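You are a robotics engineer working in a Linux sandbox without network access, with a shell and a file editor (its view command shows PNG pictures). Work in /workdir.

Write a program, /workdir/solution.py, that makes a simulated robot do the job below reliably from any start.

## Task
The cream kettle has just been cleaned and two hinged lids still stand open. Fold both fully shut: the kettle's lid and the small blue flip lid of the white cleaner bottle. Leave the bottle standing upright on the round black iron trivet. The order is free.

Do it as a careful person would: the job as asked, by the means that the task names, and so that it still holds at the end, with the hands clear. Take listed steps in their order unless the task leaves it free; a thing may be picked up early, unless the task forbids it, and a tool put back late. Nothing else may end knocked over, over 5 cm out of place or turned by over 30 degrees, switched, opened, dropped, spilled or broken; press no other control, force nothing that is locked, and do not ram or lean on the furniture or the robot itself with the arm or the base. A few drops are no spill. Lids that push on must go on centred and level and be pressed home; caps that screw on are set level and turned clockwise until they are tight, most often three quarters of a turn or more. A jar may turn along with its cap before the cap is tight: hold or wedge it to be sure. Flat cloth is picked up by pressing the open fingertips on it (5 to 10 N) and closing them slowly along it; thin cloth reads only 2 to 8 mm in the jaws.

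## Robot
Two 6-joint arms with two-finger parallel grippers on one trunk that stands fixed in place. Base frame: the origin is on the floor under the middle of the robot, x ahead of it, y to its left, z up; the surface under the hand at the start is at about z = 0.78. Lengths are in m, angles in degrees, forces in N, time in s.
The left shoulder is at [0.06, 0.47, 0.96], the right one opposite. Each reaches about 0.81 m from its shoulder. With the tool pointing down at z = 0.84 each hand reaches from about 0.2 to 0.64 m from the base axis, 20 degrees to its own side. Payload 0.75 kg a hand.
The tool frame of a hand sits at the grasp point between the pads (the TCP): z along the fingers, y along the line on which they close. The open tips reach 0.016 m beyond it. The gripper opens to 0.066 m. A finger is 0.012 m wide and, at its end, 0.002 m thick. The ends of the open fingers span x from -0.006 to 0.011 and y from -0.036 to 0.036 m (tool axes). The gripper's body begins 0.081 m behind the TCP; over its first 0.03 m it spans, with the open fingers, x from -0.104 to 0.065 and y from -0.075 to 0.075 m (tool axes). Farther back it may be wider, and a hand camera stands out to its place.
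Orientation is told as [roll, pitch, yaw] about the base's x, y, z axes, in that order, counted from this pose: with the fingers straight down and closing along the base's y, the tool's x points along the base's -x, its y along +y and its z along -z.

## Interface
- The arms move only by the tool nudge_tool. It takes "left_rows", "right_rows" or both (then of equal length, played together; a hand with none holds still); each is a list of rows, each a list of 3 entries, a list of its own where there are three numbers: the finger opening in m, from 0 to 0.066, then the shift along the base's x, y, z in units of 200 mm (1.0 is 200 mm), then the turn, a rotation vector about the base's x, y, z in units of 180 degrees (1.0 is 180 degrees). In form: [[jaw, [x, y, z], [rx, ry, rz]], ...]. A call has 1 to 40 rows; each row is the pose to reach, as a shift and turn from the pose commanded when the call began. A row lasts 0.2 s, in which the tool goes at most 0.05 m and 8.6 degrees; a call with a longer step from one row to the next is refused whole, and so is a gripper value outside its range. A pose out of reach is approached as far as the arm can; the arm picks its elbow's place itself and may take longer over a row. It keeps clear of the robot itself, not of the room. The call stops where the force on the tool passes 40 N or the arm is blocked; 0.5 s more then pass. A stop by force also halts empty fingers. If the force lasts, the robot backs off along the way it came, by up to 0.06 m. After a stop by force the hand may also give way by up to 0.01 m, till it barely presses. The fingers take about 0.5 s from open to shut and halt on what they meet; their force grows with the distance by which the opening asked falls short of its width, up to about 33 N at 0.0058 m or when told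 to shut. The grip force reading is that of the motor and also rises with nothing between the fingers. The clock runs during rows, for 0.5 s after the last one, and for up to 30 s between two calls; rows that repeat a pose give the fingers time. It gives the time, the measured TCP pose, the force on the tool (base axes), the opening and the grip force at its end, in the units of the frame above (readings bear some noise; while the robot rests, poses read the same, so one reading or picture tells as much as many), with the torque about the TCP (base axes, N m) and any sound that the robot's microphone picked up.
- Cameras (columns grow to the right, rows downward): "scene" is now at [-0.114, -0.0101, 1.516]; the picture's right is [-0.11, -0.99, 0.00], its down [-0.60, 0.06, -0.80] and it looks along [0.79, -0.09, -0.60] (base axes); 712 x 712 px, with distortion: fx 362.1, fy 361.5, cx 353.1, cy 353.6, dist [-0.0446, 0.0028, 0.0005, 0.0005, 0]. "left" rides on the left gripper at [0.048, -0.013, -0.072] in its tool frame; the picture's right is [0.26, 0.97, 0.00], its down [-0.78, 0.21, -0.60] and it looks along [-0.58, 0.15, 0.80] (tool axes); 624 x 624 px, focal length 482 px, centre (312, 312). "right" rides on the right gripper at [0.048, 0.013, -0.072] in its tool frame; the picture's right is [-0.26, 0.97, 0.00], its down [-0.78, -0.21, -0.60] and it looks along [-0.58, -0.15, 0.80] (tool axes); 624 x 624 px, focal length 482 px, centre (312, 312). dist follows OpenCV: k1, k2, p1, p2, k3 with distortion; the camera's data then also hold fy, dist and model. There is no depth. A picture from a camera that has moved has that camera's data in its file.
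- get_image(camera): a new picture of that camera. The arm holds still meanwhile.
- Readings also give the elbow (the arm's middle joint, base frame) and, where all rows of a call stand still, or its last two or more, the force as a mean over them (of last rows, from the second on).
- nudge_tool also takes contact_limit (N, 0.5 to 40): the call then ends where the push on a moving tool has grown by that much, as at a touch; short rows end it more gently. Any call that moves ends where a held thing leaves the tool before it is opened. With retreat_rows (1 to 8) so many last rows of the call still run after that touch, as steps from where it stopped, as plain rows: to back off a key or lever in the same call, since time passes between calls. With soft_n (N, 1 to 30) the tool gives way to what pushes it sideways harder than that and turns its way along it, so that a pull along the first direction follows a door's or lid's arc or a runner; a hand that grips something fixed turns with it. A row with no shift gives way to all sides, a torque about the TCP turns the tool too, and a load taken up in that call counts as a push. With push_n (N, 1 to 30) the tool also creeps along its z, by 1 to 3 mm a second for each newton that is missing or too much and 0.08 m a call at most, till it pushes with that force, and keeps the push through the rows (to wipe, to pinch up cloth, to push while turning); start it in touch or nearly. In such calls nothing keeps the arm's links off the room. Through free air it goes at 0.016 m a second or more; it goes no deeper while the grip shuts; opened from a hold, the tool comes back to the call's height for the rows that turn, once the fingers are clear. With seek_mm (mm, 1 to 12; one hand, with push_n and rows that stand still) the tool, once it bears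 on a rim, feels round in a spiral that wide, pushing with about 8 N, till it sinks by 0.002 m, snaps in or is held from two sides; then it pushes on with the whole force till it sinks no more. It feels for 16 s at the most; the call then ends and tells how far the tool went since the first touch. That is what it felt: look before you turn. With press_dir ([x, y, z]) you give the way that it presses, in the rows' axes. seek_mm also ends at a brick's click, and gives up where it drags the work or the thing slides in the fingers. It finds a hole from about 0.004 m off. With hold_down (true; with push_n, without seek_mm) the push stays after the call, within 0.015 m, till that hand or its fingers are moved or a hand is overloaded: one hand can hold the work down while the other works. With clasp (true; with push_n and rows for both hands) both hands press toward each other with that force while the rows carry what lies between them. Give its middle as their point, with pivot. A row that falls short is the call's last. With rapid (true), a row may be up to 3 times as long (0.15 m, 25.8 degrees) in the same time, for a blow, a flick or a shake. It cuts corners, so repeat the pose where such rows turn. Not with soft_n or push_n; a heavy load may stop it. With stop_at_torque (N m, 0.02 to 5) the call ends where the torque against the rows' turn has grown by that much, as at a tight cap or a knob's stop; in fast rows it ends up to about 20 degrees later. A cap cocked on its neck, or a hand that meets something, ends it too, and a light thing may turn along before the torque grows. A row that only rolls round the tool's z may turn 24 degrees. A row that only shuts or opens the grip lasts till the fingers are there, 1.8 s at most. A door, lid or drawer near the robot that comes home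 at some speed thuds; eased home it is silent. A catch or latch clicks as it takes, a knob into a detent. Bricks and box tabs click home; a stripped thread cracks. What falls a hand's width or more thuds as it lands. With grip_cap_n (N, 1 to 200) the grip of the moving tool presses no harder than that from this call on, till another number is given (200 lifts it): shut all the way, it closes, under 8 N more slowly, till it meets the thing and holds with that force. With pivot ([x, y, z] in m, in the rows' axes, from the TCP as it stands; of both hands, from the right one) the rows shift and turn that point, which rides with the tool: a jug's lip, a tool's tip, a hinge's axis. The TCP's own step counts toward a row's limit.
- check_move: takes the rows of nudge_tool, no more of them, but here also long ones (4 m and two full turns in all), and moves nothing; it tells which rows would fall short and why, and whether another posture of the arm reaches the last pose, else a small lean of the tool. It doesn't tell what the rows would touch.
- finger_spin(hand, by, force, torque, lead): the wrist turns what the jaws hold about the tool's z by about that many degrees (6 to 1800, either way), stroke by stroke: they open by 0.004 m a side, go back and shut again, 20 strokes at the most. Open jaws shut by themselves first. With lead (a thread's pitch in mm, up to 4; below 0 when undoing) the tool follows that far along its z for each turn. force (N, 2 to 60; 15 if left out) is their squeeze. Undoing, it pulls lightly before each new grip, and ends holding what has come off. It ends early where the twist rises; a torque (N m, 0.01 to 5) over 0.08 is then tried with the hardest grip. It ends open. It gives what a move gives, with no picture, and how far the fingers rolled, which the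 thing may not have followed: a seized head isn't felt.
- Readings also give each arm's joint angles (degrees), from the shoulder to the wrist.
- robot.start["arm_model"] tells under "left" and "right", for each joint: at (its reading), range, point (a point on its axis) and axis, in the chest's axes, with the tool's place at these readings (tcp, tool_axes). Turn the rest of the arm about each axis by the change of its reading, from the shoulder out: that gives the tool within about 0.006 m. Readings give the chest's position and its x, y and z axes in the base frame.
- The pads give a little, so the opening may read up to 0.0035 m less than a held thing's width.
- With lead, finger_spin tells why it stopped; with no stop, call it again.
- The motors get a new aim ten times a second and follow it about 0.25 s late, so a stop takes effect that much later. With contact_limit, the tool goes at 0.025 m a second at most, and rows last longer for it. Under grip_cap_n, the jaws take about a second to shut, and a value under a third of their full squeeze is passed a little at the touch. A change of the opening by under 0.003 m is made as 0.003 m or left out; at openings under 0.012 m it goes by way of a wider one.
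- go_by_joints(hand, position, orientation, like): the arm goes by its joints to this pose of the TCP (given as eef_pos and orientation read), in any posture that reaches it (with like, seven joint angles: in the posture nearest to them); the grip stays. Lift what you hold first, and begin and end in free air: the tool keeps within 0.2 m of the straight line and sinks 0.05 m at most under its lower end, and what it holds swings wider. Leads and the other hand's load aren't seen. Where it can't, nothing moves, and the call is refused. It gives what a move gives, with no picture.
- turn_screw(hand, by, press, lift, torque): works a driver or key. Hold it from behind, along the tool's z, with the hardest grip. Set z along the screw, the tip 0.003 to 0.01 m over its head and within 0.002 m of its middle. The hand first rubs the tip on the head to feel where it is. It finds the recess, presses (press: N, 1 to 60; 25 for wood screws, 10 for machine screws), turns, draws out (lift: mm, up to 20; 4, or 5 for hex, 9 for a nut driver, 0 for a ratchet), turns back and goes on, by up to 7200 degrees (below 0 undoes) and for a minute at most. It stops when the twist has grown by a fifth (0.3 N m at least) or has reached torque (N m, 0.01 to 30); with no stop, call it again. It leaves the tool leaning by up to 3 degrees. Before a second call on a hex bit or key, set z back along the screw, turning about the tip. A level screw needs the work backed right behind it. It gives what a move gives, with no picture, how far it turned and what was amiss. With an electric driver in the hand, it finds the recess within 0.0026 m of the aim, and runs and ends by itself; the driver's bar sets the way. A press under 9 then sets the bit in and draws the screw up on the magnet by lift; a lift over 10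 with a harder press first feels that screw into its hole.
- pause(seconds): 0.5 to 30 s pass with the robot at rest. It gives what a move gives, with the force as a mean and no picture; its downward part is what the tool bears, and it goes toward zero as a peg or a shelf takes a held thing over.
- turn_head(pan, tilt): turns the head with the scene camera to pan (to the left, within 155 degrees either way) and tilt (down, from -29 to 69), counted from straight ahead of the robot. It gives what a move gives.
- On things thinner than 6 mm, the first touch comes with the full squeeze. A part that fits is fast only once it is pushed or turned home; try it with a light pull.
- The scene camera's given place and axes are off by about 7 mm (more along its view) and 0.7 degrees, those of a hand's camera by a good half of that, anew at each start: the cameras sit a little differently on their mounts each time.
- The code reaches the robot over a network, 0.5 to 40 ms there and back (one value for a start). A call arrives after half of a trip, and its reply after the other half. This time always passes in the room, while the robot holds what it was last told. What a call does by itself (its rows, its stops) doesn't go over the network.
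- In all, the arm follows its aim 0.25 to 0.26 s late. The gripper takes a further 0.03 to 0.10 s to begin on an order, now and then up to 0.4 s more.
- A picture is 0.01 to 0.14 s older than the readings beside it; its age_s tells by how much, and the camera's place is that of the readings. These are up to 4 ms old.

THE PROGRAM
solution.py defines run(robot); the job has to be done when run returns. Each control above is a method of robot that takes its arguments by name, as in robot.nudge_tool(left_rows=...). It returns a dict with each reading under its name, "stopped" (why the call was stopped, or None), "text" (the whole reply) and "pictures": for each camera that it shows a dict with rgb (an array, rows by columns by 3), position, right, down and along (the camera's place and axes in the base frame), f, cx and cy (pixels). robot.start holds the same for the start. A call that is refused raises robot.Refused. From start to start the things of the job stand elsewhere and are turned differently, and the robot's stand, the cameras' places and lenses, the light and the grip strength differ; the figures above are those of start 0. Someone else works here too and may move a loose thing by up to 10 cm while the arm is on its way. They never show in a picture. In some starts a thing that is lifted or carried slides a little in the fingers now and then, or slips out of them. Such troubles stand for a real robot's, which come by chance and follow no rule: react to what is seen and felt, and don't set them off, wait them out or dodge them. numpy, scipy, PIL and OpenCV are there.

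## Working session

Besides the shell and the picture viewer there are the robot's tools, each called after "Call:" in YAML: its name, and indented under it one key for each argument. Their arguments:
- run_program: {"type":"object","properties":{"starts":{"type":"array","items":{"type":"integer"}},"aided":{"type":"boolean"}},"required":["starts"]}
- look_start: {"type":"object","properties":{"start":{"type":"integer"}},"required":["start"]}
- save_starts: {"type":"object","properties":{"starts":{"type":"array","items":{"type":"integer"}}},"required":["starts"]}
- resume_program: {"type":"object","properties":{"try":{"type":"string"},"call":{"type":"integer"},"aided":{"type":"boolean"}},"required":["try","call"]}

Start 0 reads:
time: 0.0
left_eef_pos: [0.2692, 0.6399, 1.1568]
left_orientation: [-0.9, 1.2, 0.1]
left_force: [-0.1, 1.2, 1.2]
left_torque: [-0.06, 0.01, 0.01]
left_opening: 0.0661
left_finger_force: 0.1
left_joint angles: [-39.1, -13.3, 0.0, 85.7, -0.1, 109.2, -39.1]
left_elbow: [0.0508, 0.463, 1.266]
right_eef_pos: [0.3075, -0.1764, 1.1629]
right_orientation: [-0.5, 0.3, 0.1]
right_force: [-0.6, 1.2, 0.0]
right_torque: [0.03, -0.04, -0.01]
right_opening: 0.0661
right_finger_force: 0.0
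right_joint angles: [49.9, 9.8, 0.0, 57.1, 0.0, 113.6, 49.8]
right_elbow: [0.131, -0.3861, 1.2451]
chest position: [0.0001, -0.0001, 0.9599]
chest axes: [[1.0, 0.0, 0.0], [0.0, 1.0, 0.0], [0.0, 0.0, 1.0]]
head pan, tilt: [-6.2, 36.9]
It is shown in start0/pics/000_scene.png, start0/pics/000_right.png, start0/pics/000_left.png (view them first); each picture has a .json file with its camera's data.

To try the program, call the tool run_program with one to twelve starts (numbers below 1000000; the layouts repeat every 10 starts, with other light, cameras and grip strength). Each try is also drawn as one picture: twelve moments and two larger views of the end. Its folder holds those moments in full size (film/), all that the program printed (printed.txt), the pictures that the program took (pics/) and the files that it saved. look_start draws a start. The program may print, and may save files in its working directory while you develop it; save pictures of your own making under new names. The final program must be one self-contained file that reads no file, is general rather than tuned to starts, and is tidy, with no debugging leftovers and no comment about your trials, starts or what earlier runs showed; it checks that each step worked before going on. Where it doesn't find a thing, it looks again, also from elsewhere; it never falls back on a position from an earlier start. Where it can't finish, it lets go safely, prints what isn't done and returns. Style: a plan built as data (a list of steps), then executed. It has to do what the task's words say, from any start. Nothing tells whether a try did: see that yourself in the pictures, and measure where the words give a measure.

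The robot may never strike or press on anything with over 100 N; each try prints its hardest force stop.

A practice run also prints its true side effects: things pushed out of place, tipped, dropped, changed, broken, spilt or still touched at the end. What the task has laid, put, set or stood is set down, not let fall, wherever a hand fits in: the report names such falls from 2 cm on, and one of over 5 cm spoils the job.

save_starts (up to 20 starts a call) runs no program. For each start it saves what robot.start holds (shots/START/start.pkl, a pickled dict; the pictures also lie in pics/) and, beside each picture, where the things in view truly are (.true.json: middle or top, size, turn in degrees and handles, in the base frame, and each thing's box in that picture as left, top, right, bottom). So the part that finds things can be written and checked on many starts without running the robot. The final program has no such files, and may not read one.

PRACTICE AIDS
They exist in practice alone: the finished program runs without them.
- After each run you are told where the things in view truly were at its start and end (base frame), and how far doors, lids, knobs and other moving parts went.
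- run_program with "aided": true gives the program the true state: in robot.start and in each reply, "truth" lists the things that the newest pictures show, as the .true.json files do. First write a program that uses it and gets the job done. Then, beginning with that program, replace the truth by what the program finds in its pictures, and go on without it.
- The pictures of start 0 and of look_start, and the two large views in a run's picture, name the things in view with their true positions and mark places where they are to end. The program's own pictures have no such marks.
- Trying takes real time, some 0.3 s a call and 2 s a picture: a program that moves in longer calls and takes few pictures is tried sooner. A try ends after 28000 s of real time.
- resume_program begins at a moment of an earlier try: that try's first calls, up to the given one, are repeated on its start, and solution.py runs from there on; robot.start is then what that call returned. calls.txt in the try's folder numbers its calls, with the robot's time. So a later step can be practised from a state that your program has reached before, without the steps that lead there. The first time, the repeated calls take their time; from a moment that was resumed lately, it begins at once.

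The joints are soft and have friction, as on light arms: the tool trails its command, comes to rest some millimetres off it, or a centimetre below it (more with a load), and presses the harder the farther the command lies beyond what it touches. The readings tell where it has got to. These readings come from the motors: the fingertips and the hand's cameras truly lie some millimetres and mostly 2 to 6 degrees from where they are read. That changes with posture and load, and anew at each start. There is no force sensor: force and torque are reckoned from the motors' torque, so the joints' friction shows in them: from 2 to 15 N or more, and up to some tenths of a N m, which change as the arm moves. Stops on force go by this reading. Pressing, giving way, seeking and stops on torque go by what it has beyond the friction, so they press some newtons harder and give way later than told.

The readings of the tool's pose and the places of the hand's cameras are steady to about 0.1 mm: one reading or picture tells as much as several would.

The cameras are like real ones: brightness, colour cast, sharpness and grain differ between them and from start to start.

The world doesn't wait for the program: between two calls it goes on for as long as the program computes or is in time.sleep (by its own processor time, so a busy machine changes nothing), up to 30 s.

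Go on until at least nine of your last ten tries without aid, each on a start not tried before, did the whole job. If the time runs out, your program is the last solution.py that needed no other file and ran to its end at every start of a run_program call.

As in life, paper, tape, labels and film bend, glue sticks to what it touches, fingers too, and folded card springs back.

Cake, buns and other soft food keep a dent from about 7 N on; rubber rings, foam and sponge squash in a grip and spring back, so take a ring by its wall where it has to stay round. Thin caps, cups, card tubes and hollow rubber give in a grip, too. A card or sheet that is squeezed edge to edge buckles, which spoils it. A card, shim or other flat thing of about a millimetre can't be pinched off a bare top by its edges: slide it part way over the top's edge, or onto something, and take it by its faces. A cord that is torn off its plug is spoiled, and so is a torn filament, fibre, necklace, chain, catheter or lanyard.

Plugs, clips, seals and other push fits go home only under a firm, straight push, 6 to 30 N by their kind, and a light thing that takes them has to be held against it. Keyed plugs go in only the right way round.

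```bash
cd /workdir; ls -laR . | head -50; cat start0/pics/*.json; nproc; free -g; python3 -c "import sys; print(sys.version)"; pip list 2>/dev/null
```

```text
.:
total 16
drwxr-xr-x  4 agent agent 4096 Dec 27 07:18 .
drwxr-xr-x 22 root  root  4096 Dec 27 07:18 ..
drwxr-xr-x  2 agent agent 4096 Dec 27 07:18 pics
drwxr-xr-x  3 agent agent 4096 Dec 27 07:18 start0

./pics:
total 8
drwxr-xr-x 2 agent agent 4096 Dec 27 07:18 .
drwxr-xr-x 4 agent agent 4096 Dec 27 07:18 ..

./start0:
total 12
drwxr-xr-x 3 agent agent 4096 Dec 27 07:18 .
drwxr-xr-x 4 agent agent 4096 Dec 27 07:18 ..
drwxr-xr-x 2 agent agent 4096 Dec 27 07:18 pics

./start0/pics:
total 1672
drwxr-xr-x 2 agent agent   4096 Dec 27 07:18 .
drwxr-xr-x 3 agent agent   4096 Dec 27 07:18 ..
-rw-r--r-- 1 agent agent    194 Jan  1  1970 000_left.json
-rw-r--r-- 1 agent agent 525466 Jan  1  1970 000_left.png
-rw-r--r-- 1 agent agent    196 Jan  1  1970 000_right.json
-rw-r--r-- 1 agent agent 554051 Jan  1  1970 000_right.png
-rw-r--r-- 1 agent agent    276 Jan  1  1970 000_scene.json
-rw-r--r-- 1 agent agent 605252 Jan  1  1970 000_scene.png
{"position": [0.2231, 0.6276, 1.2294], "right": [-0.2572, 0.9663, -0.0109], "down": [0.787, 0.216, 0.5779], "along": [0.5608, 0.14, -0.816], "f": 481.8, "cx": 312.0, "cy": 312.0, "age_s": 0.027}{"position": [0.26, -0.1634, 1.235], "right": [0.2552, 0.9669, -0.01], "down": [0.7785, -0.1994, 0.5951], "along": [0.5735, -0.1596, -0.8036], "f": 481.8, "cx": 312.0, "cy": 312.0, "age_s": 0.027}{"position": [-0.114, -0.0101, 1.516], "right": [-0.1076, -0.9942, 0.0], "down": [-0.5976, 0.0647, -0.7992], "along": [0.7946, -0.086, -0.6011], "f": 362.1, "cx": 353.1, "cy": 353.6, "fy": 361.5, "dist": [-0.0446, 0.0028, 0.0005, 0.0005, 0], "model": "radial", "age_s": 0.025}2
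               total        used        free      shared  buff/cache   available
Mem:               3           0           3           0           0           3
Swap:              0           0           0
3.13.15 (main, Aug  5 2026, 12:25:43) [GCC 15.3.0]
```

View /workdir/start0/pics/000_scene.png

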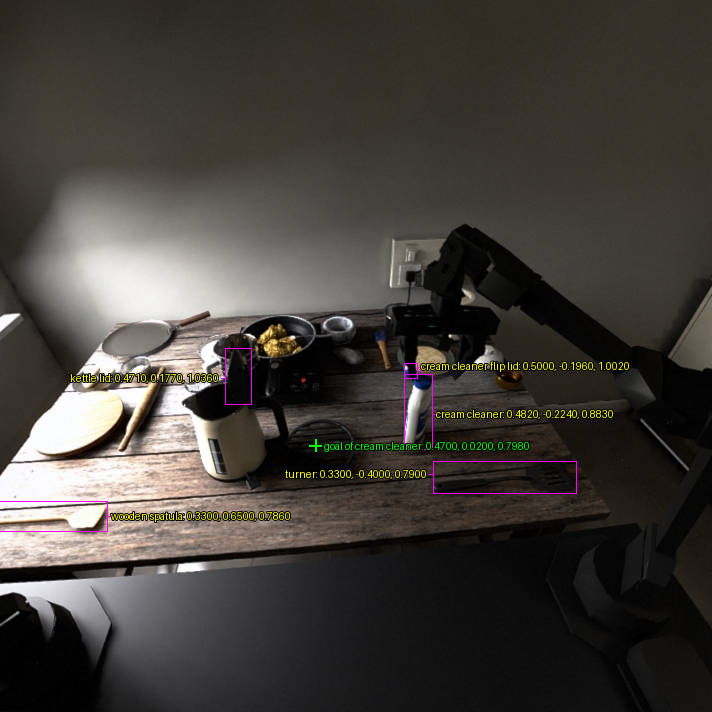

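View /workdir/start0/pics/000_right.png

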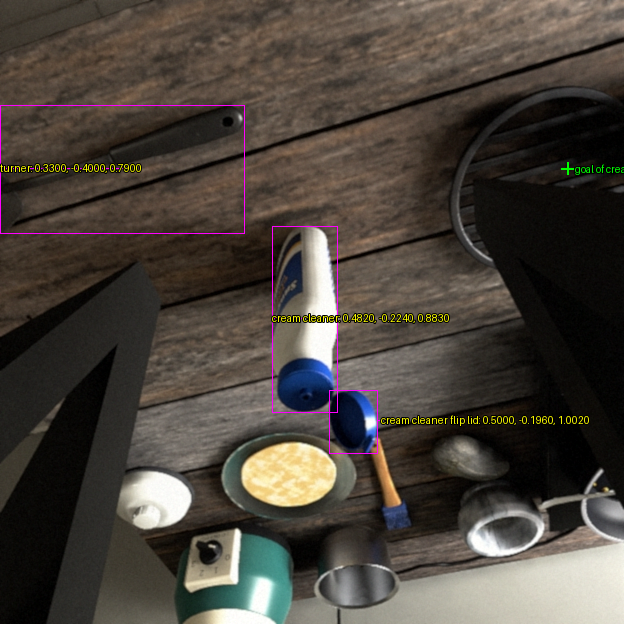

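View /workdir/start0/pics/000_left.png

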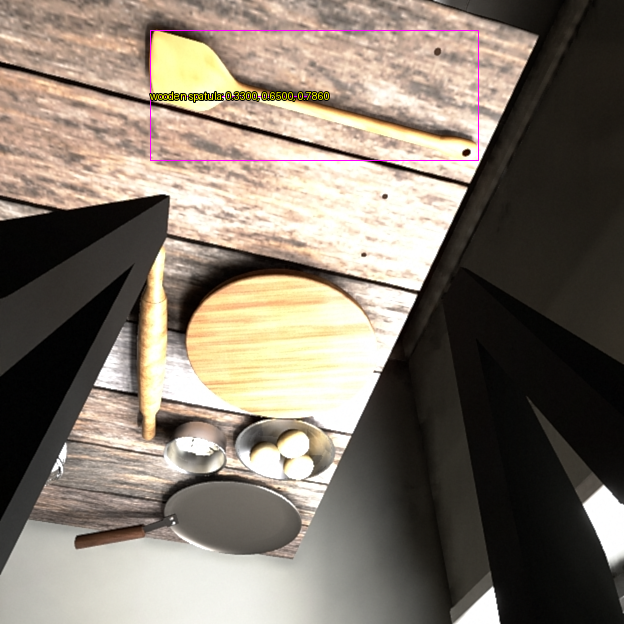

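Call:
save_starts:
  starts: [0,1,2,3,4,5,6,7,8,9,10,11,12,13,14,15,16,17,18,19]

```text
shots/0: start.pkl, pics/000_scene.true.json, pics/000_right.true.json, pics/000_left.true.json
shots/1: start.pkl, pics/000_scene.true.json, pics/000_right.true.json, pics/000_left.true.json
shots/2: start.pkl, pics/000_scene.true.json, pics/000_right.true.json, pics/000_left.true.json
shots/3: start.pkl, pics/000_scene.true.json, pics/000_right.true.json, pics/000_left.true.json
shots/4: start.pkl, pics/000_scene.true.json, pics/000_right.true.json, pics/000_left.true.json
shots/5: start.pkl, pics/000_scene.true.json, pics/000_right.true.json, pics/000_left.true.json
shots/6: start.pkl, pics/000_scene.true.json, pics/000_right.true.json, pics/000_left.true.json
shots/7: start.pkl, pics/000_scene.true.json, pics/000_right.true.json, pics/000_left.true.json
shots/8: start.pkl, pics/000_scene.true.json, pics/000_right.true.json, pics/000_left.true.json
shots/9: start.pkl, pics/000_scene.true.json, pics/000_right.true.json, pics/000_left.true.json
shots/10: start.pkl, pics/000_scene.true.json, pics/000_right.true.json, pics/000_left.true.json
shots/11: start.pkl, pics/000_scene.true.json, pics/000_right.true.json, pics/000_left.true.json
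shots/12: start.pkl, pics/000_scene.true.json, pics/000_right.true.json, pics/000_left.true.json
shots/13: start.pkl, pics/000_scene.true.json, pics/000_right.true.json, pics/000_left.true.json
shots/14: start.pkl, pics/000_scene.true.json, pics/000_right.true.json, pics/000_left.true.json
shots/15: start.pkl, pics/000_scene.true.json, pics/000_right.true.json, pics/000_left.true.json
shots/16: start.pkl, pics/000_scene.true.json, pics/000_right.true.json, pics/000_left.true.json
shots/17: start.pkl, pics/000_scene.true.json, pics/000_right.true.json, pics/000_left.true.json
shots/18: start.pkl, pics/000_scene.true.json, pics/000_right.true.json, pics/000_left.true.json
shots/19: start.pkl, pics/000_scene.true.json, pics/000_right.true.json, pics/000_left.true.json
```

```bash
cd /workdir; ls shots/0 shots/0/pics; cat shots/0/pics/*.true.json; python3 -c "
import pickle, numpy as np
d=pickle.load(open('shots/0/start.pkl','rb'))
for k,v in d.items():
    if k=='pictures':
        for c,p in v.items(): print(c,{a:(b.shape if a=='rgb' else b) for a,b in p.items()})
    else: print(k,repr(v))
import scipy, cv2, PIL; print(np.__version__, scipy.__version__, cv2.__version__, PIL.__version__)
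"; python3 -c "import matplotlib" ; python3 -c "import torch"; python3 -c "import sklearn"; which gcc g++
```

```text
shots/0:
pics
start.pkl

shots/0/pics:
000_left.json
000_left.png
000_left.true.json
000_right.json
000_right.png
000_right.true.json
000_scene.json
000_scene.png
000_scene.true.json
{"time_s": 0.0, "things": [{"name": "kettle lid", "centre": [0.471, 0.177, 1.036], "handles": [[0.47, 0.156, 1.056]], "moves": "turns", "axis": [1.0, 0.0, 0.0], "pivot": [0.47, 0.168, 0.979], "now": 82.0, "shut_open": [0.0, 82.0]}, {"name": "cream cleaner flip lid", "centre": [0.5, -0.196, 1.002], "handles": [[0.504, -0.189, 1.023]], "moves": "turns", "axis": [-0.84, 0.54, 0.0], "pivot": [0.493, -0.207, 0.987], "now": 120.0, "shut_open": [0.0, 150.0]}, {"name": "cream cleaner", "centre": [0.482, -0.224, 0.883], "size": [0.08, 0.046, 0.205], "yaw": -33.0, "tilt": 0, "foot_top_z": [0.78, 0.985]}, {"name": "trivet", "top": [0.47, 0.02, 0.798], "size": [0.122, 0.122], "yaw": -90.0}, {"name": "wooden spatula", "centre": [0.33, 0.65, 0.786], "size": [0.297, 0.057, 0.011], "yaw": -90.0, "tilt": 0, "foot_top_z": [0.78, 0.791], "handles": [[0.33, 0.711, 0.786]], "box": [150, 30, 478, 160]}, {"name": "turner", "centre": [0.33, -0.4, 0.79], "size": [0.327, 0.077, 0.019], "yaw": -90.0, "tilt": 0, "foot_top_z": [0.78, 0.799], "handles": [[0.33, -0.295, 0.789]]}]}{"time_s": 0.0, "things": [{"name": "kettle lid", "centre": [0.471, 0.177, 1.036], "handles": [[0.47, 0.156, 1.056]], "moves": "turns", "axis": [1.0, 0.0, 0.0], "pivot": [0.47, 0.168, 0.979], "now": 82.0, "shut_open": [0.0, 82.0]}, {"name": "cream cleaner flip lid", "centre": [0.5, -0.196, 1.002], "handles": [[0.504, -0.189, 1.023]], "moves": "turns", "axis": [-0.84, 0.54, 0.0], "pivot": [0.493, -0.207, 0.987], "now": 120.0, "shut_open":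 [0.0, 150.0], "box": [329, 390, 377, 453]}, {"name": "cream cleaner", "centre": [0.482, -0.224, 0.883], "size": [0.08, 0.046, 0.205], "yaw": -33.0, "tilt": 0, "foot_top_z": [0.78, 0.985], "box": [272, 226, 337, 412]}, {"name": "trivet", "top": [0.47, 0.02, 0.798], "size": [0.122, 0.122], "yaw": -90.0}, {"name": "wooden spatula", "centre": [0.33, 0.65, 0.786], "size": [0.297, 0.057, 0.011], "yaw": -90.0, "tilt": 0, "foot_top_z": [0.78, 0.791], "handles": [[0.33, 0.711, 0.786]]}, {"name": "turner", "centre": [0.33, -0.4, 0.79], "size": [0.327, 0.077, 0.019], "yaw": -90.0, "tilt": 0, "foot_top_z": [0.78, 0.799], "handles": [[0.33, -0.295, 0.789]], "box": [0, 105, 244, 233]}]}{"time_s": 0.0, "things": [{"name": "kettle lid", "centre": [0.471, 0.177, 1.036], "handles": [[0.47, 0.156, 1.056]], "moves": "turns", "axis": [1.0, 0.0, 0.0], "pivot": [0.47, 0.168, 0.979], "now": 82.0, "shut_open": [0.0, 82.0], "box": [225, 348, 251, 404]}, {"name": "cream cleaner flip lid", "centre": [0.5, -0.196, 1.002], "handles": [[0.504, -0.189, 1.023]], "moves": "turns", "axis": [-0.84, 0.54, 0.0], "pivot": [0.493, -0.207, 0.987], "now": 120.0, "shut_open": [0.0, 150.0], "box": [404, 363, 417, 378]}, {"name": "cream cleaner", "centre": [0.482, -0.224, 0.883], "size": [0.08, 0.046, 0.205], "yaw": -33.0, "tilt": 0, "foot_top_z": [0.78, 0.985], "box": [404, 374, 432, 449]}, {"name": "trivet", "top": [0.47, 0.02, 0.798], "size": [0.122, 0.122], "yaw": -90.0}, {"name": "wooden spatula", "centre": [0.33, 0.65, 0.786], "size": [0.297, 0.057, 0.011], "yaw": -90.0, "tilt": 0, "foot_top_z": [0.78, 0.791], "handles": [[0.33, 0.711, 0.786]], "box": [-22, 501, 107, 531]}, {"name": "turner", "centre": [0.33, -0.4, 0.79], "size": [0.327, 0.077, 0.019], "yaw": -90.0, "tilt": 0, "foot_top_z": [0.78, 0.799], "handles":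 [[0.33, -0.295, 0.789]], "box": [433, 461, 576, 493]}]}stopped None
text 'time: 0.0\nleft_eef_pos: [0.2692, 0.6399, 1.1568]\nleft_orientation: [-0.9, 1.2, 0.1]\nleft_force: [-0.1, 1.2, 1.2]\nleft_torque: [-0.06, 0.01, 0.01]\nleft_opening: 0.0661\nleft_finger_force: 0.1\nleft_joint angles: [-39.1, -13.3, 0.0, 85.7, -0.1, 109.2, -39.1]\nleft_elbow: [0.0508, 0.463, 1.266]\nright_eef_pos: [0.3075, -0.1764, 1.1629]\nright_orientation: [-0.5, 0.3, 0.1]\nright_force: [-0.6, 1.2, 0.0]\nright_torque: [0.03, -0.04, -0.01]\nright_opening: 0.0661\nright_finger_force: 0.0\nright_joint angles: [49.9, 9.8, 0.0, 57.1, 0.0, 113.6, 49.8]\nright_elbow: [0.131, -0.3861, 1.2451]\nchest position: [0.0001, -0.0001, 0.9599]\nchest axes: [[1.0, 0.0, 0.0], [0.0, 1.0, 0.0], [0.0, 0.0, 1.0]]\nhead pan, tilt: [-6.2, 36.9]'
time 0.0
left_eef_pos [0.2692, 0.6399, 1.1568]
left_orientation [-0.9, 1.2, 0.1]
left_force [-0.1, 1.2, 1.2]
left_torque [-0.06, 0.01, 0.01]
left_opening 0.0661
left_finger_force 0.1
left_joint angles [-39.1, -13.3, 0.0, 85.7, -0.1, 109.2, -39.1]
left_elbow [0.0508, 0.463, 1.266]
right_eef_pos [0.3075, -0.1764, 1.1629]
right_orientation [-0.5, 0.3, 0.1]
right_force [-0.6, 1.2, 0.0]
right_torque [0.03, -0.04, -0.01]
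right_opening 0.0661
right_finger_force 0.0
right_joint angles [49.9, 9.8, 0.0, 57.1, 0.0, 113.6, 49.8]
right_elbow [0.131, -0.3861, 1.2451]
chest position [0.0001, -0.0001, 0.9599]
chest axes [[1.0, 0.0, 0.0], [0.0, 1.0, 0.0], [0.0, 0.0, 1.0]]
head pan, tilt [-6.2, 36.9]
scene {'position': array([-0.114 , -0.0101,  1.516 ]), 'right': array([-0.1076, -0.9942,  0.    ]), 'down': array([-0.5976,  0.0647, -0.7992]), 'along': array([ 0.7946, -0.086 , -0.6011]), 'f': 362.1, 'cx': 353.1, 'cy': 353.6, 'fy': 361.5, 'dist': array([-0.0446,  0.0028,  0.0005,  0.0005,  0.    ]), 'model': 'radial', 'age_s': 0.025, 'rgb': (712, 712, 3)}
right {'position': array([ 0.26  , -0.1634,  1.235 ]), 'right': array([ 0.2552,  0.9669, -0.01  ]), 'down': array([ 0.7785, -0.1994,  0.5951]), 'along': array([ 0.5735, -0.1596, -0.8036]), 'f': 481.8, 'cx': 312.0, 'cy': 312.0, 'age_s': 0.027, 'rgb': (624, 624, 3)}
left {'position': array([0.2231, 0.6276, 1.2294]), 'right': array([-0.2572,  0.9663, -0.0109]), 'down': array([0.787 , 0.216 , 0.5779]), 'along': array([ 0.5608,  0.14  , -0.816 ]), 'f': 481.8, 'cx': 312.0, 'cy': 312.0, 'age_s': 0.027, 'rgb': (624, 624, 3)}
arm_model {'left': {'at': [-39.07, -13.31, 0.0, 85.68, -0.06, 109.16, -39.06], 'range': [[-175.0, 175.0], [-104.0, 70.0], [0.0, 0.0], [2.0, 178.0], [-175.0, 175.0], [-105.0, 126.0], [-175.0, 175.0]], 'point': [[0.06, 0.47, -0.0481], [0.06, 0.47, 0.0], [0.06, 0.47, 0.0], [0.0514, 0.463, 0.3057], [0.1994, 0.5831, 0.3662], [0.2733, 0.6432, 0.3965], [0.2711, 0.6415, 0.2918]], 'axis': [[0.0, 0.0, -1.0], [-0.6302, 0.7764, 0.0], [0.0, 0.0, 0.0], [-0.6302, 0.7764, 0.0], [-0.7399, -0.6006, -0.3029], [-0.6305, 0.7762, 0.0009], [0.0213, 0.0161, 0.9996]], 'slides': [False, False, False, False, False, False, False], 'tcp': [0.2692, 0.64, 0.1968], 'tool_axes':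 [[-0.9998, -0.0011, 0.0205], [-0.0014, 0.9999, -0.0161], [-0.0205, -0.0161, -0.9997]]}, 'right': {'at': [49.9, 9.84, 0.0, 57.13, -0.04, 113.65, 49.76], 'range': [[-175.0, 175.0], [-104.0, 70.0], [0.0, 0.0], [2.0, 178.0], [-175.0, 175.0], [-105.0, 126.0], [-175.0, 175.0]], 'point': [[0.06, -0.47, -0.048], [0.06, -0.47, 0.0], [0.06, -0.47, 0.0], [0.1308, -0.3859, 0.2854], [0.2494, -0.2451, 0.3636], [0.3087, -0.1747, 0.4028], [0.308, -0.1756, 0.298]], 'axis': [[0.0, 0.0, 1.0], [-0.7649, 0.6442, 0.0], [0.0, 0.0, 0.0], [-0.7649, 0.6442, 0.0], [0.5928, 0.704, 0.3912], [-0.7647, 0.6444, -0.0007], [-0.0065, -0.0087, -0.9999]], 'slides': [False, False, False, False, False, False, False], 'tcp': [0.3075, -0.1765, 0.203], 'tool_axes': [[-1.0, -0.0012, 0.0057], [-0.0013, 1.0, -0.0087], [-0.0057, -0.0087, -0.9999]]}}
2.3.5 1.16.1 4.12.0 12.3.0Traceback (most recent call last):
  File "<string>", line 1, in <module>
    import matplotlib
ModuleNotFoundError: No module named 'matplotlib'
Traceback (most recent call last):
  File "<string>", line 1, in <module>
    import torch
ModuleNotFoundError: No module named 'torch'
Traceback (most recent call last):
  File "<string>", line 1, in <module>
    import sklearn
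ModuleNotFoundError: No module named 'sklearn'
which: no gcc in (/usr/local/sbin:/usr/local/bin:/usr/sbin:/usr/bin:/sbin:/bin)
which: no g++ in (/usr/local/sbin:/usr/local/bin:/usr/sbin:/usr/bin:/sbin:/bin)
```

```bash
cd /workdir; python3 -c "
import json, pickle
for s in range(20):
    t=json.load(open(f'shots/{s}/pics/000_scene.true.json'))['things']
    d=pickle.load(open(f'shots/{s}/start.pkl','rb'))
    print('==',s, d['left_eef_pos'], d['right_eef_pos'], d['head pan, tilt'], d['pictures']['scene']['position'], d['pictures']['scene']['f'], d['pictures']['right']['f'], d['chest position'])
    for x in t:
        x.pop('box',None)
        if s<11 or 'cleaner'==x['name'][-7:]: print('   ',x)
"
python3 -c "
from PIL import Image
for k,(a,b) in enumerate([(0,6),(6,12)]):
    im=Image.new('RGB',(1950,1000))
    for i,s in enumerate(range(a,b)):
        im.paste(Image.open(f'shots/{s}/pics/000_scene.png').crop((30,180,680,680)),((i%3)*650,(i//3)*500))
    im.save(f'm{k}.png')
"
```

```text
== 0 [0.2692, 0.6399, 1.1568] [0.3075, -0.1764, 1.1629] [-6.2, 36.9] [-0.114  -0.0101  1.516 ] 362.1 481.8 [0.0001, -0.0001, 0.9599]
    {'name': 'kettle lid', 'centre': [0.471, 0.177, 1.036], 'handles': [[0.47, 0.156, 1.056]], 'moves': 'turns', 'axis': [1.0, 0.0, 0.0], 'pivot': [0.47, 0.168, 0.979], 'now': 82.0, 'shut_open': [0.0, 82.0]}
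    {'name': 'cream cleaner flip lid', 'centre': [0.5, -0.196, 1.002], 'handles': [[0.504, -0.189, 1.023]], 'moves': 'turns', 'axis': [-0.84, 0.54, 0.0], 'pivot': [0.493, -0.207, 0.987], 'now': 120.0, 'shut_open': [0.0, 150.0]}
    {'name': 'cream cleaner', 'centre': [0.482, -0.224, 0.883], 'size': [0.08, 0.046, 0.205], 'yaw': -33.0, 'tilt': 0, 'foot_top_z': [0.78, 0.985]}
    {'name': 'trivet', 'top': [0.47, 0.02, 0.798], 'size': [0.122, 0.122], 'yaw': -90.0}
    {'name': 'wooden spatula', 'centre': [0.33, 0.65, 0.786], 'size': [0.297, 0.057, 0.011], 'yaw': -90.0, 'tilt': 0, 'foot_top_z': [0.78, 0.791], 'handles': [[0.33, 0.711, 0.786]]}
    {'name': 'turner', 'centre': [0.33, -0.4, 0.79], 'size': [0.327, 0.077, 0.019], 'yaw': -90.0, 'tilt': 0, 'foot_top_z': [0.78, 0.799], 'handles': [[0.33, -0.295, 0.789]]}
== 1 [0.2827, 0.6209, 1.1518] [0.2839, -0.212, 1.1636] [3.8, 52.4] [-0.1275  0.0053  1.4925] 330.0 481.8 [0.0002, 0.0, 0.9602]
    {'name': 'kettle lid', 'centre': [0.471, 0.127, 1.036], 'handles': [[0.47, 0.106, 1.056]], 'moves': 'turns', 'axis': [1.0, 0.0, 0.0], 'pivot': [0.47, 0.118, 0.979], 'now': 82.0, 'shut_open': [0.0, 82.0]}
    {'name': 'cream cleaner flip lid', 'centre': [0.286, -0.23, 1.002], 'handles': [[0.278, -0.23, 1.023]], 'moves': 'turns', 'axis': [0.08, -1.0, 0.0], 'pivot': [0.299, -0.229, 0.987], 'now': 120.0, 'shut_open': [0.0, 150.0]}
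    {'name': 'cream cleaner', 'centre': [0.319, -0.227, 0.883], 'size': [0.08, 0.046, 0.205], 'yaw': 94.0, 'tilt': 0, 'foot_top_z': [0.78, 0.985]}
    {'name': 'trivet', 'top': [0.47, -0.03, 0.798], 'size': [0.122, 0.122], 'yaw': -90.0}
    {'name': 'wooden spatula', 'centre': [0.33, 0.6, 0.786], 'size': [0.297, 0.057, 0.011], 'yaw': -90.0, 'tilt': 0, 'foot_top_z': [0.78, 0.791], 'handles': [[0.33, 0.661, 0.786]]}
    {'name': 'turner', 'centre': [0.33, -0.45, 0.79], 'size': [0.327, 0.077, 0.019], 'yaw': -90.0, 'tilt': 0, 'foot_top_z': [0.78, 0.799], 'handles': [[0.33, -0.345, 0.789]]}
== 2 [0.3007, 0.4701, 1.1612] [0.2686, -0.2314, 1.1636] [-3.9, 47.2] [-0.1221 -0.0057  1.4999] 376.4 481.8 [0.0001, 0.0, 0.9599]
    {'name': 'kettle lid', 'centre': [0.471, 0.077, 1.036], 'handles': [[0.47, 0.056, 1.056]], 'moves': 'turns', 'axis': [1.0, 0.0, 0.0], 'pivot': [0.47, 0.068, 0.979], 'now': 82.0, 'shut_open': [0.0, 82.0]}
    {'name': 'cream cleaner flip lid', 'centre': [0.466, -0.327, 1.002], 'handles': [[0.463, -0.333, 1.023]], 'moves': 'turns', 'axis': [0.88, -0.47, 0.0], 'pivot': [0.473, -0.315, 0.987], 'now': 120.0, 'shut_open': [0.0, 150.0]}
    {'name': 'cream cleaner', 'centre': [0.482, -0.297, 0.883], 'size': [0.08, 0.046, 0.205], 'yaw': 152.0, 'tilt': 0, 'foot_top_z': [0.78, 0.985]}
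    {'name': 'trivet', 'top': [0.456, -0.131, 0.798], 'size': [0.122, 0.122], 'yaw': 6.0}
    {'name': 'wooden spatula', 'centre': [0.33, 0.55, 0.786], 'size': [0.297, 0.057, 0.011], 'yaw': -90.0, 'tilt': 0, 'foot_top_z': [0.78, 0.791], 'handles': [[0.33, 0.611, 0.786]]}
    {'name': 'trivet', 'centre': [0.456, -0.131, 0.789], 'size': [0.18, 0.18, 0.018], 'yaw': 6.0, 'tilt': 0, 'foot_top_z': [0.78, 0.798]}
== 3 [0.2635, 0.6464, 1.1549] [0.2584, -0.1316, 1.1632] [3.8, 46.4] [-0.1214  0.0057  1.5012] 313.4 481.8 [0.0, 0.0, 0.96]
    {'name': 'kettle lid', 'centre': [0.471, 0.177, 1.036], 'handles': [[0.47, 0.156, 1.056]], 'moves': 'turns', 'axis': [1.0, 0.0, 0.0], 'pivot': [0.47, 0.168, 0.979], 'now': 82.0, 'shut_open': [0.0, 82.0]}
    {'name': 'cream cleaner flip lid', 'centre': [0.428, -0.172, 1.002], 'handles': [[0.421, -0.168, 1.023]], 'moves': 'turns', 'axis': [-0.57, -0.82, 0.0], 'pivot': [0.439, -0.18, 0.987], 'now': 120.0, 'shut_open': [0.0, 150.0]}
    {'name': 'cream cleaner', 'centre': [0.455, -0.191, 0.883], 'size': [0.08, 0.046, 0.205], 'yaw': 55.0, 'tilt': 0, 'foot_top_z': [0.78, 0.985]}
    {'name': 'trivet', 'top': [0.47, 0.02, 0.798], 'size': [0.122, 0.122], 'yaw': -90.0}
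    {'name': 'wooden spatula', 'centre': [0.33, 0.65, 0.786], 'size': [0.297, 0.057, 0.011], 'yaw': -90.0, 'tilt': 0, 'foot_top_z': [0.78, 0.791], 'handles': [[0.33, 0.711, 0.786]]}
== 4 [0.3007, 0.4699, 1.1588] [0.3066, -0.1779, 1.1625] [-1.5, 50.9] [-0.1257 -0.002   1.4946] 386.0 481.8 [-0.0, 0.0001, 0.9601]
    {'name': 'kettle lid', 'centre': [0.521, 0.127, 1.036], 'handles': [[0.52, 0.105, 1.056]], 'moves': 'turns', 'axis': [1.0, 0.0, 0.0], 'pivot': [0.52, 0.118, 0.979], 'now': 82.0, 'shut_open': [0.0, 82.0]}
    {'name': 'cream cleaner flip lid', 'centre': [0.394, -0.186, 1.002], 'handles': [[0.401, -0.182, 1.023]], 'moves': 'turns', 'axis': [-0.54, 0.84, 0.0], 'pivot': [0.383, -0.193, 0.987], 'now': 120.0, 'shut_open': [0.0, 150.0]}
    {'name': 'cream cleaner', 'centre': [0.366, -0.204, 0.883], 'size': [0.08, 0.046, 0.205], 'yaw': -57.0, 'tilt': 0, 'foot_top_z': [0.78, 0.985]}
    {'name': 'trivet', 'top': [0.52, -0.03, 0.798], 'size': [0.122, 0.122], 'yaw': -90.0}
    {'name': 'wooden spatula', 'centre': [0.38, 0.6, 0.786], 'size': [0.297, 0.057, 0.011], 'yaw': -90.0, 'tilt': 0, 'foot_top_z': [0.78, 0.791], 'handles': [[0.38, 0.661, 0.786]]}
== 5 [0.2551, 0.657, 1.1566] [0.271, -0.1037, 1.1627] [6.9, 53.4] [-0.129   0.0095  1.4911] 319.3 481.8 [0.0, -0.0002, 0.96]
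    {'name': 'kettle lid', 'centre': [0.471, 0.177, 1.036], 'handles': [[0.47, 0.156, 1.056]], 'moves': 'turns', 'axis': [1.0, 0.0, 0.0], 'pivot': [0.47, 0.168, 0.979], 'now': 82.0, 'shut_open': [0.0, 82.0]}
    {'name': 'cream cleaner flip lid', 'centre': [0.488, -0.168, 1.002], 'handles': [[0.491, -0.175, 1.023]], 'moves': 'turns', 'axis': [0.92, 0.39, 0.0], 'pivot': [0.483, -0.155, 0.987], 'now': 120.0, 'shut_open': [0.0, 150.0]}
    {'name': 'cream cleaner', 'centre': [0.475, -0.137, 0.883], 'size': [0.08, 0.046, 0.205], 'yaw': -157.0, 'tilt': 0, 'foot_top_z': [0.78, 0.985]}
    {'name': 'trivet', 'top': [0.47, 0.02, 0.798], 'size': [0.122, 0.122], 'yaw': -90.0}
    {'name': 'wooden spatula', 'centre': [0.33, 0.65, 0.786], 'size': [0.297, 0.057, 0.011], 'yaw': -90.0, 'tilt': 0, 'foot_top_z': [0.78, 0.791], 'handles': [[0.33, 0.711, 0.786]]}
    {'name': 'trivet', 'centre': [0.47, 0.02, 0.789], 'size': [0.18, 0.18, 0.018], 'yaw': -90.0, 'tilt': 0, 'foot_top_z': [0.78, 0.798]}
== 6 [0.3006, 0.4703, 1.1841] [0.2878, -0.2076, 1.1858] [-0.9, 51.7] [-1.2660e-01 -1.3000e-03  1.4934e+00] 335.9 481.8 [0.0, 0.0001, 0.9601]
    {'name': 'kettle lid', 'centre': [0.471, 0.077, 1.036], 'handles': [[0.47, 0.056, 1.056]], 'moves': 'turns', 'axis': [1.0, 0.0, 0.0], 'pivot': [0.47, 0.068, 0.979], 'now': 82.0, 'shut_open': [0.0, 82.0]}
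    {'name': 'cream cleaner flip lid', 'centre': [0.321, -0.259, 1.002], 'handles': [[0.313, -0.259, 1.023]], 'moves': 'turns', 'axis': [-0.01, -1.0, 0.0], 'pivot': [0.334, -0.259, 0.987], 'now': 120.0, 'shut_open': [0.0, 150.0]}
    {'name': 'cream cleaner', 'centre': [0.354, -0.26, 0.883], 'size': [0.08, 0.046, 0.205], 'yaw': 89.0, 'tilt': 0, 'foot_top_z': [0.78, 0.985]}
    {'name': 'trivet', 'top': [0.47, -0.08, 0.798], 'size': [0.122, 0.122], 'yaw': -90.0}
    {'name': 'wooden spatula', 'centre': [0.33, 0.55, 0.786], 'size': [0.297, 0.057, 0.011], 'yaw': -90.0, 'tilt': 0, 'foot_top_z': [0.78, 0.791], 'handles': [[0.33, 0.611, 0.786]]}
== 7 [0.3004, 0.4704, 1.1605] [0.2783, -0.2193, 1.1638] [-8.0, 40.0] [-0.1166 -0.0126  1.511 ] 395.9 481.8 [0.0, -0.0001, 0.96]
    {'name': 'kettle lid', 'centre': [0.471, 0.077, 1.036], 'handles': [[0.47, 0.056, 1.056]], 'moves': 'turns', 'axis': [1.0, 0.0, 0.0], 'pivot': [0.47, 0.068, 0.979], 'now': 82.0, 'shut_open': [0.0, 82.0]}
    {'name': 'cream cleaner flip lid', 'centre': [0.408, -0.263, 1.002], 'handles': [[0.4, -0.262, 1.023]], 'moves': 'turns', 'axis': [-0.14, -0.99, 0.0], 'pivot': [0.421, -0.265, 0.987], 'now': 120.0, 'shut_open': [0.0, 150.0]}
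    {'name': 'cream cleaner', 'centre': [0.441, -0.268, 0.883], 'size': [0.08, 0.046, 0.205], 'yaw': 82.0, 'tilt': 0, 'foot_top_z': [0.78, 0.985]}
    {'name': 'trivet', 'top': [0.47, -0.08, 0.798], 'size': [0.122, 0.122], 'yaw': -90.0}
    {'name': 'wooden spatula', 'centre': [0.33, 0.55, 0.786], 'size': [0.297, 0.057, 0.011], 'yaw': -90.0, 'tilt': 0, 'foot_top_z': [0.78, 0.791], 'handles': [[0.33, 0.611, 0.786]]}
    {'name': 'trivet', 'centre': [0.47, -0.08, 0.789], 'size': [0.18, 0.18, 0.018], 'yaw': -90.0, 'tilt': 0, 'foot_top_z': [0.78, 0.798]}
== 8 [0.2576, 0.653, 1.1564] [0.2622, -0.1238, 1.163] [9.3, 39.5] [-0.1166  0.0149  1.5118] 322.6 481.8 [-0.0001, -0.0, 0.96]
    {'name': 'kettle lid', 'centre': [0.521, 0.177, 1.036], 'handles': [[0.52, 0.155, 1.056]], 'moves': 'turns', 'axis': [1.0, 0.0, 0.0], 'pivot': [0.52, 0.168, 0.979], 'now': 82.0, 'shut_open': [0.0, 82.0]}
    {'name': 'cream cleaner flip lid', 'centre': [0.468, -0.151, 1.002], 'handles': [[0.46, -0.149, 1.023]], 'moves': 'turns', 'axis': [-0.28, -0.96, 0.0], 'pivot': [0.481, -0.154, 0.987], 'now': 120.0, 'shut_open': [0.0, 150.0]}
    {'name': 'cream cleaner', 'centre': [0.5, -0.16, 0.883], 'size': [0.08, 0.046, 0.205], 'yaw': 74.0, 'tilt': 0, 'foot_top_z': [0.78, 0.985]}
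    {'name': 'trivet', 'top': [0.52, 0.02, 0.798], 'size': [0.122, 0.122], 'yaw': -90.0}
    {'name': 'wooden spatula', 'centre': [0.38, 0.65, 0.786], 'size': [0.297, 0.057, 0.011], 'yaw': -90.0, 'tilt': 0, 'foot_top_z': [0.78, 0.791], 'handles': [[0.38, 0.711, 0.786]]}
== 9 [0.2607, 0.65, 1.1543] [0.2729, -0.0974, 1.1624] [5.8, 43.1] [-0.1187  0.009   1.5062] 363.8 481.8 [-0.0001, 0.0, 0.96]
    {'name': 'kettle lid', 'centre': [0.471, 0.177, 1.036], 'handles': [[0.47, 0.156, 1.056]], 'moves': 'turns', 'axis': [1.0, 0.0, 0.0], 'pivot': [0.47, 0.168, 0.979], 'now': 82.0, 'shut_open': [0.0, 82.0]}
    {'name': 'cream cleaner flip lid', 'centre': [0.412, -0.179, 1.002], 'handles': [[0.404, -0.18, 1.023]], 'moves': 'turns', 'axis': [0.18, -0.98, 0.0], 'pivot': [0.425, -0.177, 0.987], 'now': 120.0, 'shut_open': [0.0, 150.0]}
    {'name': 'cream cleaner', 'centre': [0.445, -0.173, 0.883], 'size': [0.08, 0.046, 0.205], 'yaw': 100.0, 'tilt': 0, 'foot_top_z': [0.78, 0.985]}
    {'name': 'trivet', 'top': [0.47, 0.02, 0.798], 'size': [0.122, 0.122], 'yaw': -90.0}
    {'name': 'wooden spatula', 'centre': [0.33, 0.65, 0.786], 'size': [0.297, 0.057, 0.011], 'yaw': -90.0, 'tilt': 0, 'foot_top_z': [0.78, 0.791], 'handles': [[0.33, 0.711, 0.786]]}
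    {'name': 'trivet', 'centre': [0.47, 0.02, 0.789], 'size': [0.18, 0.18, 0.018], 'yaw': -90.0, 'tilt': 0, 'foot_top_z': [0.78, 0.798]}
== 10 [0.2691, 0.6402, 1.1564] [0.2522, -0.1437, 1.1876] [6.4, 36.8] [-0.114   0.0104  1.5162] 355.7 481.8 [-0.0001, 0.0, 0.9601]
    {'name': 'kettle lid', 'centre': [0.471, 0.177, 1.036], 'handles': [[0.47, 0.156, 1.056]], 'moves': 'turns', 'axis': [1.0, 0.0, 0.0], 'pivot': [0.47, 0.168, 0.979], 'now': 82.0, 'shut_open': [0.0, 82.0]}
    {'name': 'cream cleaner flip lid', 'centre': [0.5, -0.196, 1.002], 'handles': [[0.504, -0.189, 1.023]], 'moves': 'turns', 'axis': [-0.84, 0.54, 0.0], 'pivot': [0.493, -0.207, 0.987], 'now': 120.0, 'shut_open': [0.0, 150.0]}
    {'name': 'cream cleaner', 'centre': [0.482, -0.224, 0.883], 'size': [0.08, 0.046, 0.205], 'yaw': -33.0, 'tilt': 0, 'foot_top_z': [0.78, 0.985]}
    {'name': 'trivet', 'top': [0.47, 0.02, 0.798], 'size': [0.122, 0.122], 'yaw': -90.0}
    {'name': 'wooden spatula', 'centre': [0.33, 0.65, 0.786], 'size': [0.297, 0.057, 0.011], 'yaw': -90.0, 'tilt': 0, 'foot_top_z': [0.78, 0.791], 'handles': [[0.33, 0.711, 0.786]]}
== 11 [0.3008, 0.4696, 1.1607] [0.3081, -0.1762, 1.1628] [-9.4, 46.0] [-0.122  -0.014   1.5018] 364.1 481.8 [-0.0002, 0.0001, 0.96]
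    {'name': 'cream cleaner', 'centre': [0.319, -0.227, 0.883], 'size': [0.08, 0.046, 0.205], 'yaw': 94.0, 'tilt': 0, 'foot_top_z': [0.78, 0.985]}
== 12 [0.3006, 0.4699, 1.1606] [0.2803, -0.2171, 1.1637] [-14.6, 53.8] [-0.1313 -0.0196  1.4906] 330.6 481.8 [0.0, 0.0, 0.96]
    {'name': 'cream cleaner', 'centre': [0.482, -0.297, 0.883], 'size': [0.08, 0.046, 0.205], 'yaw': 152.0, 'tilt': 0, 'foot_top_z': [0.78, 0.985]}
== 13 [0.2636, 0.6464, 1.1553] [0.2734, -0.097, 1.1627] [9.5, 40.7] [-0.1176  0.015   1.5099] 316.8 481.8 [-0.0002, 0.0001, 0.9599]
    {'name': 'cream cleaner', 'centre': [0.455, -0.191, 0.883], 'size': [0.08, 0.046, 0.205], 'yaw': 55.0, 'tilt': 0, 'foot_top_z': [0.78, 0.985]}
== 14 [0.2757, 0.6312, 1.1578] [0.3014, -0.1864, 1.1631] [0.7, 51.2] [-1.2610e-01  1.0000e-03  1.4941e+00] 386.0 481.8 [0.0001, -0.0, 0.9598]
    {'name': 'cream cleaner', 'centre': [0.366, -0.204, 0.883], 'size': [0.08, 0.046, 0.205], 'yaw': -57.0, 'tilt': 0, 'foot_top_z': [0.78, 0.985]}
== 15 [0.2757, 0.0908, 1.1627] [0.2715, -0.1026, 1.1627] [5.9, 47.7] [-0.1228  0.0088  1.4993] 395.6 481.8 [0.0001, 0.0, 0.9601]
    {'name': 'cream cleaner', 'centre': [0.475, -0.137, 0.883], 'size': [0.08, 0.046, 0.205], 'yaw': -157.0, 'tilt': 0, 'foot_top_z': [0.78, 0.985]}
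== 16 [0.3002, 0.4702, 1.1617] [0.2896, -0.2043, 1.1635] [-0.7, 43.5] [-1.1860e-01 -1.1000e-03  1.5055e+00] 349.9 481.8 [-0.0001, 0.0002, 0.96]
    {'name': 'cream cleaner', 'centre': [0.354, -0.26, 0.883], 'size': [0.08, 0.046, 0.205], 'yaw': 89.0, 'tilt': 0, 'foot_top_z': [0.78, 0.985]}
== 17 [0.3003, 0.4704, 1.1602] [0.2753, -0.223, 1.1638] [-6.5, 49.9] [-0.1252 -0.0093  1.496 ] 343.4 481.8 [0.0, -0.0, 0.9601]
    {'name': 'cream cleaner', 'centre': [0.441, -0.268, 0.883], 'size': [0.08, 0.046, 0.205], 'yaw': 82.0, 'tilt': 0, 'foot_top_z': [0.78, 0.985]}
== 18 [0.2575, 0.653, 1.1567] [0.2575, -0.1329, 1.1633] [5.1, 30.4] [-0.11    0.0086  1.5269] 316.7 481.8 [0.0001, -0.0, 0.9599]
    {'name': 'cream cleaner', 'centre': [0.5, -0.16, 0.883], 'size': [0.08, 0.046, 0.205], 'yaw': 74.0, 'tilt': 0, 'foot_top_z': [0.78, 0.985]}
== 19 [0.2604, 0.6497, 1.1543] [0.2652, -0.1177, 1.1627] [4.1, 41.2] [-0.1169  0.0065  1.5092] 369.9 481.8 [0.0001, -0.0001, 0.9601]
    {'name': 'cream cleaner', 'centre': [0.445, -0.173, 0.883], 'size': [0.08, 0.046, 0.205], 'yaw': 100.0, 'tilt': 0, 'foot_top_z': [0.78, 0.985]}
```

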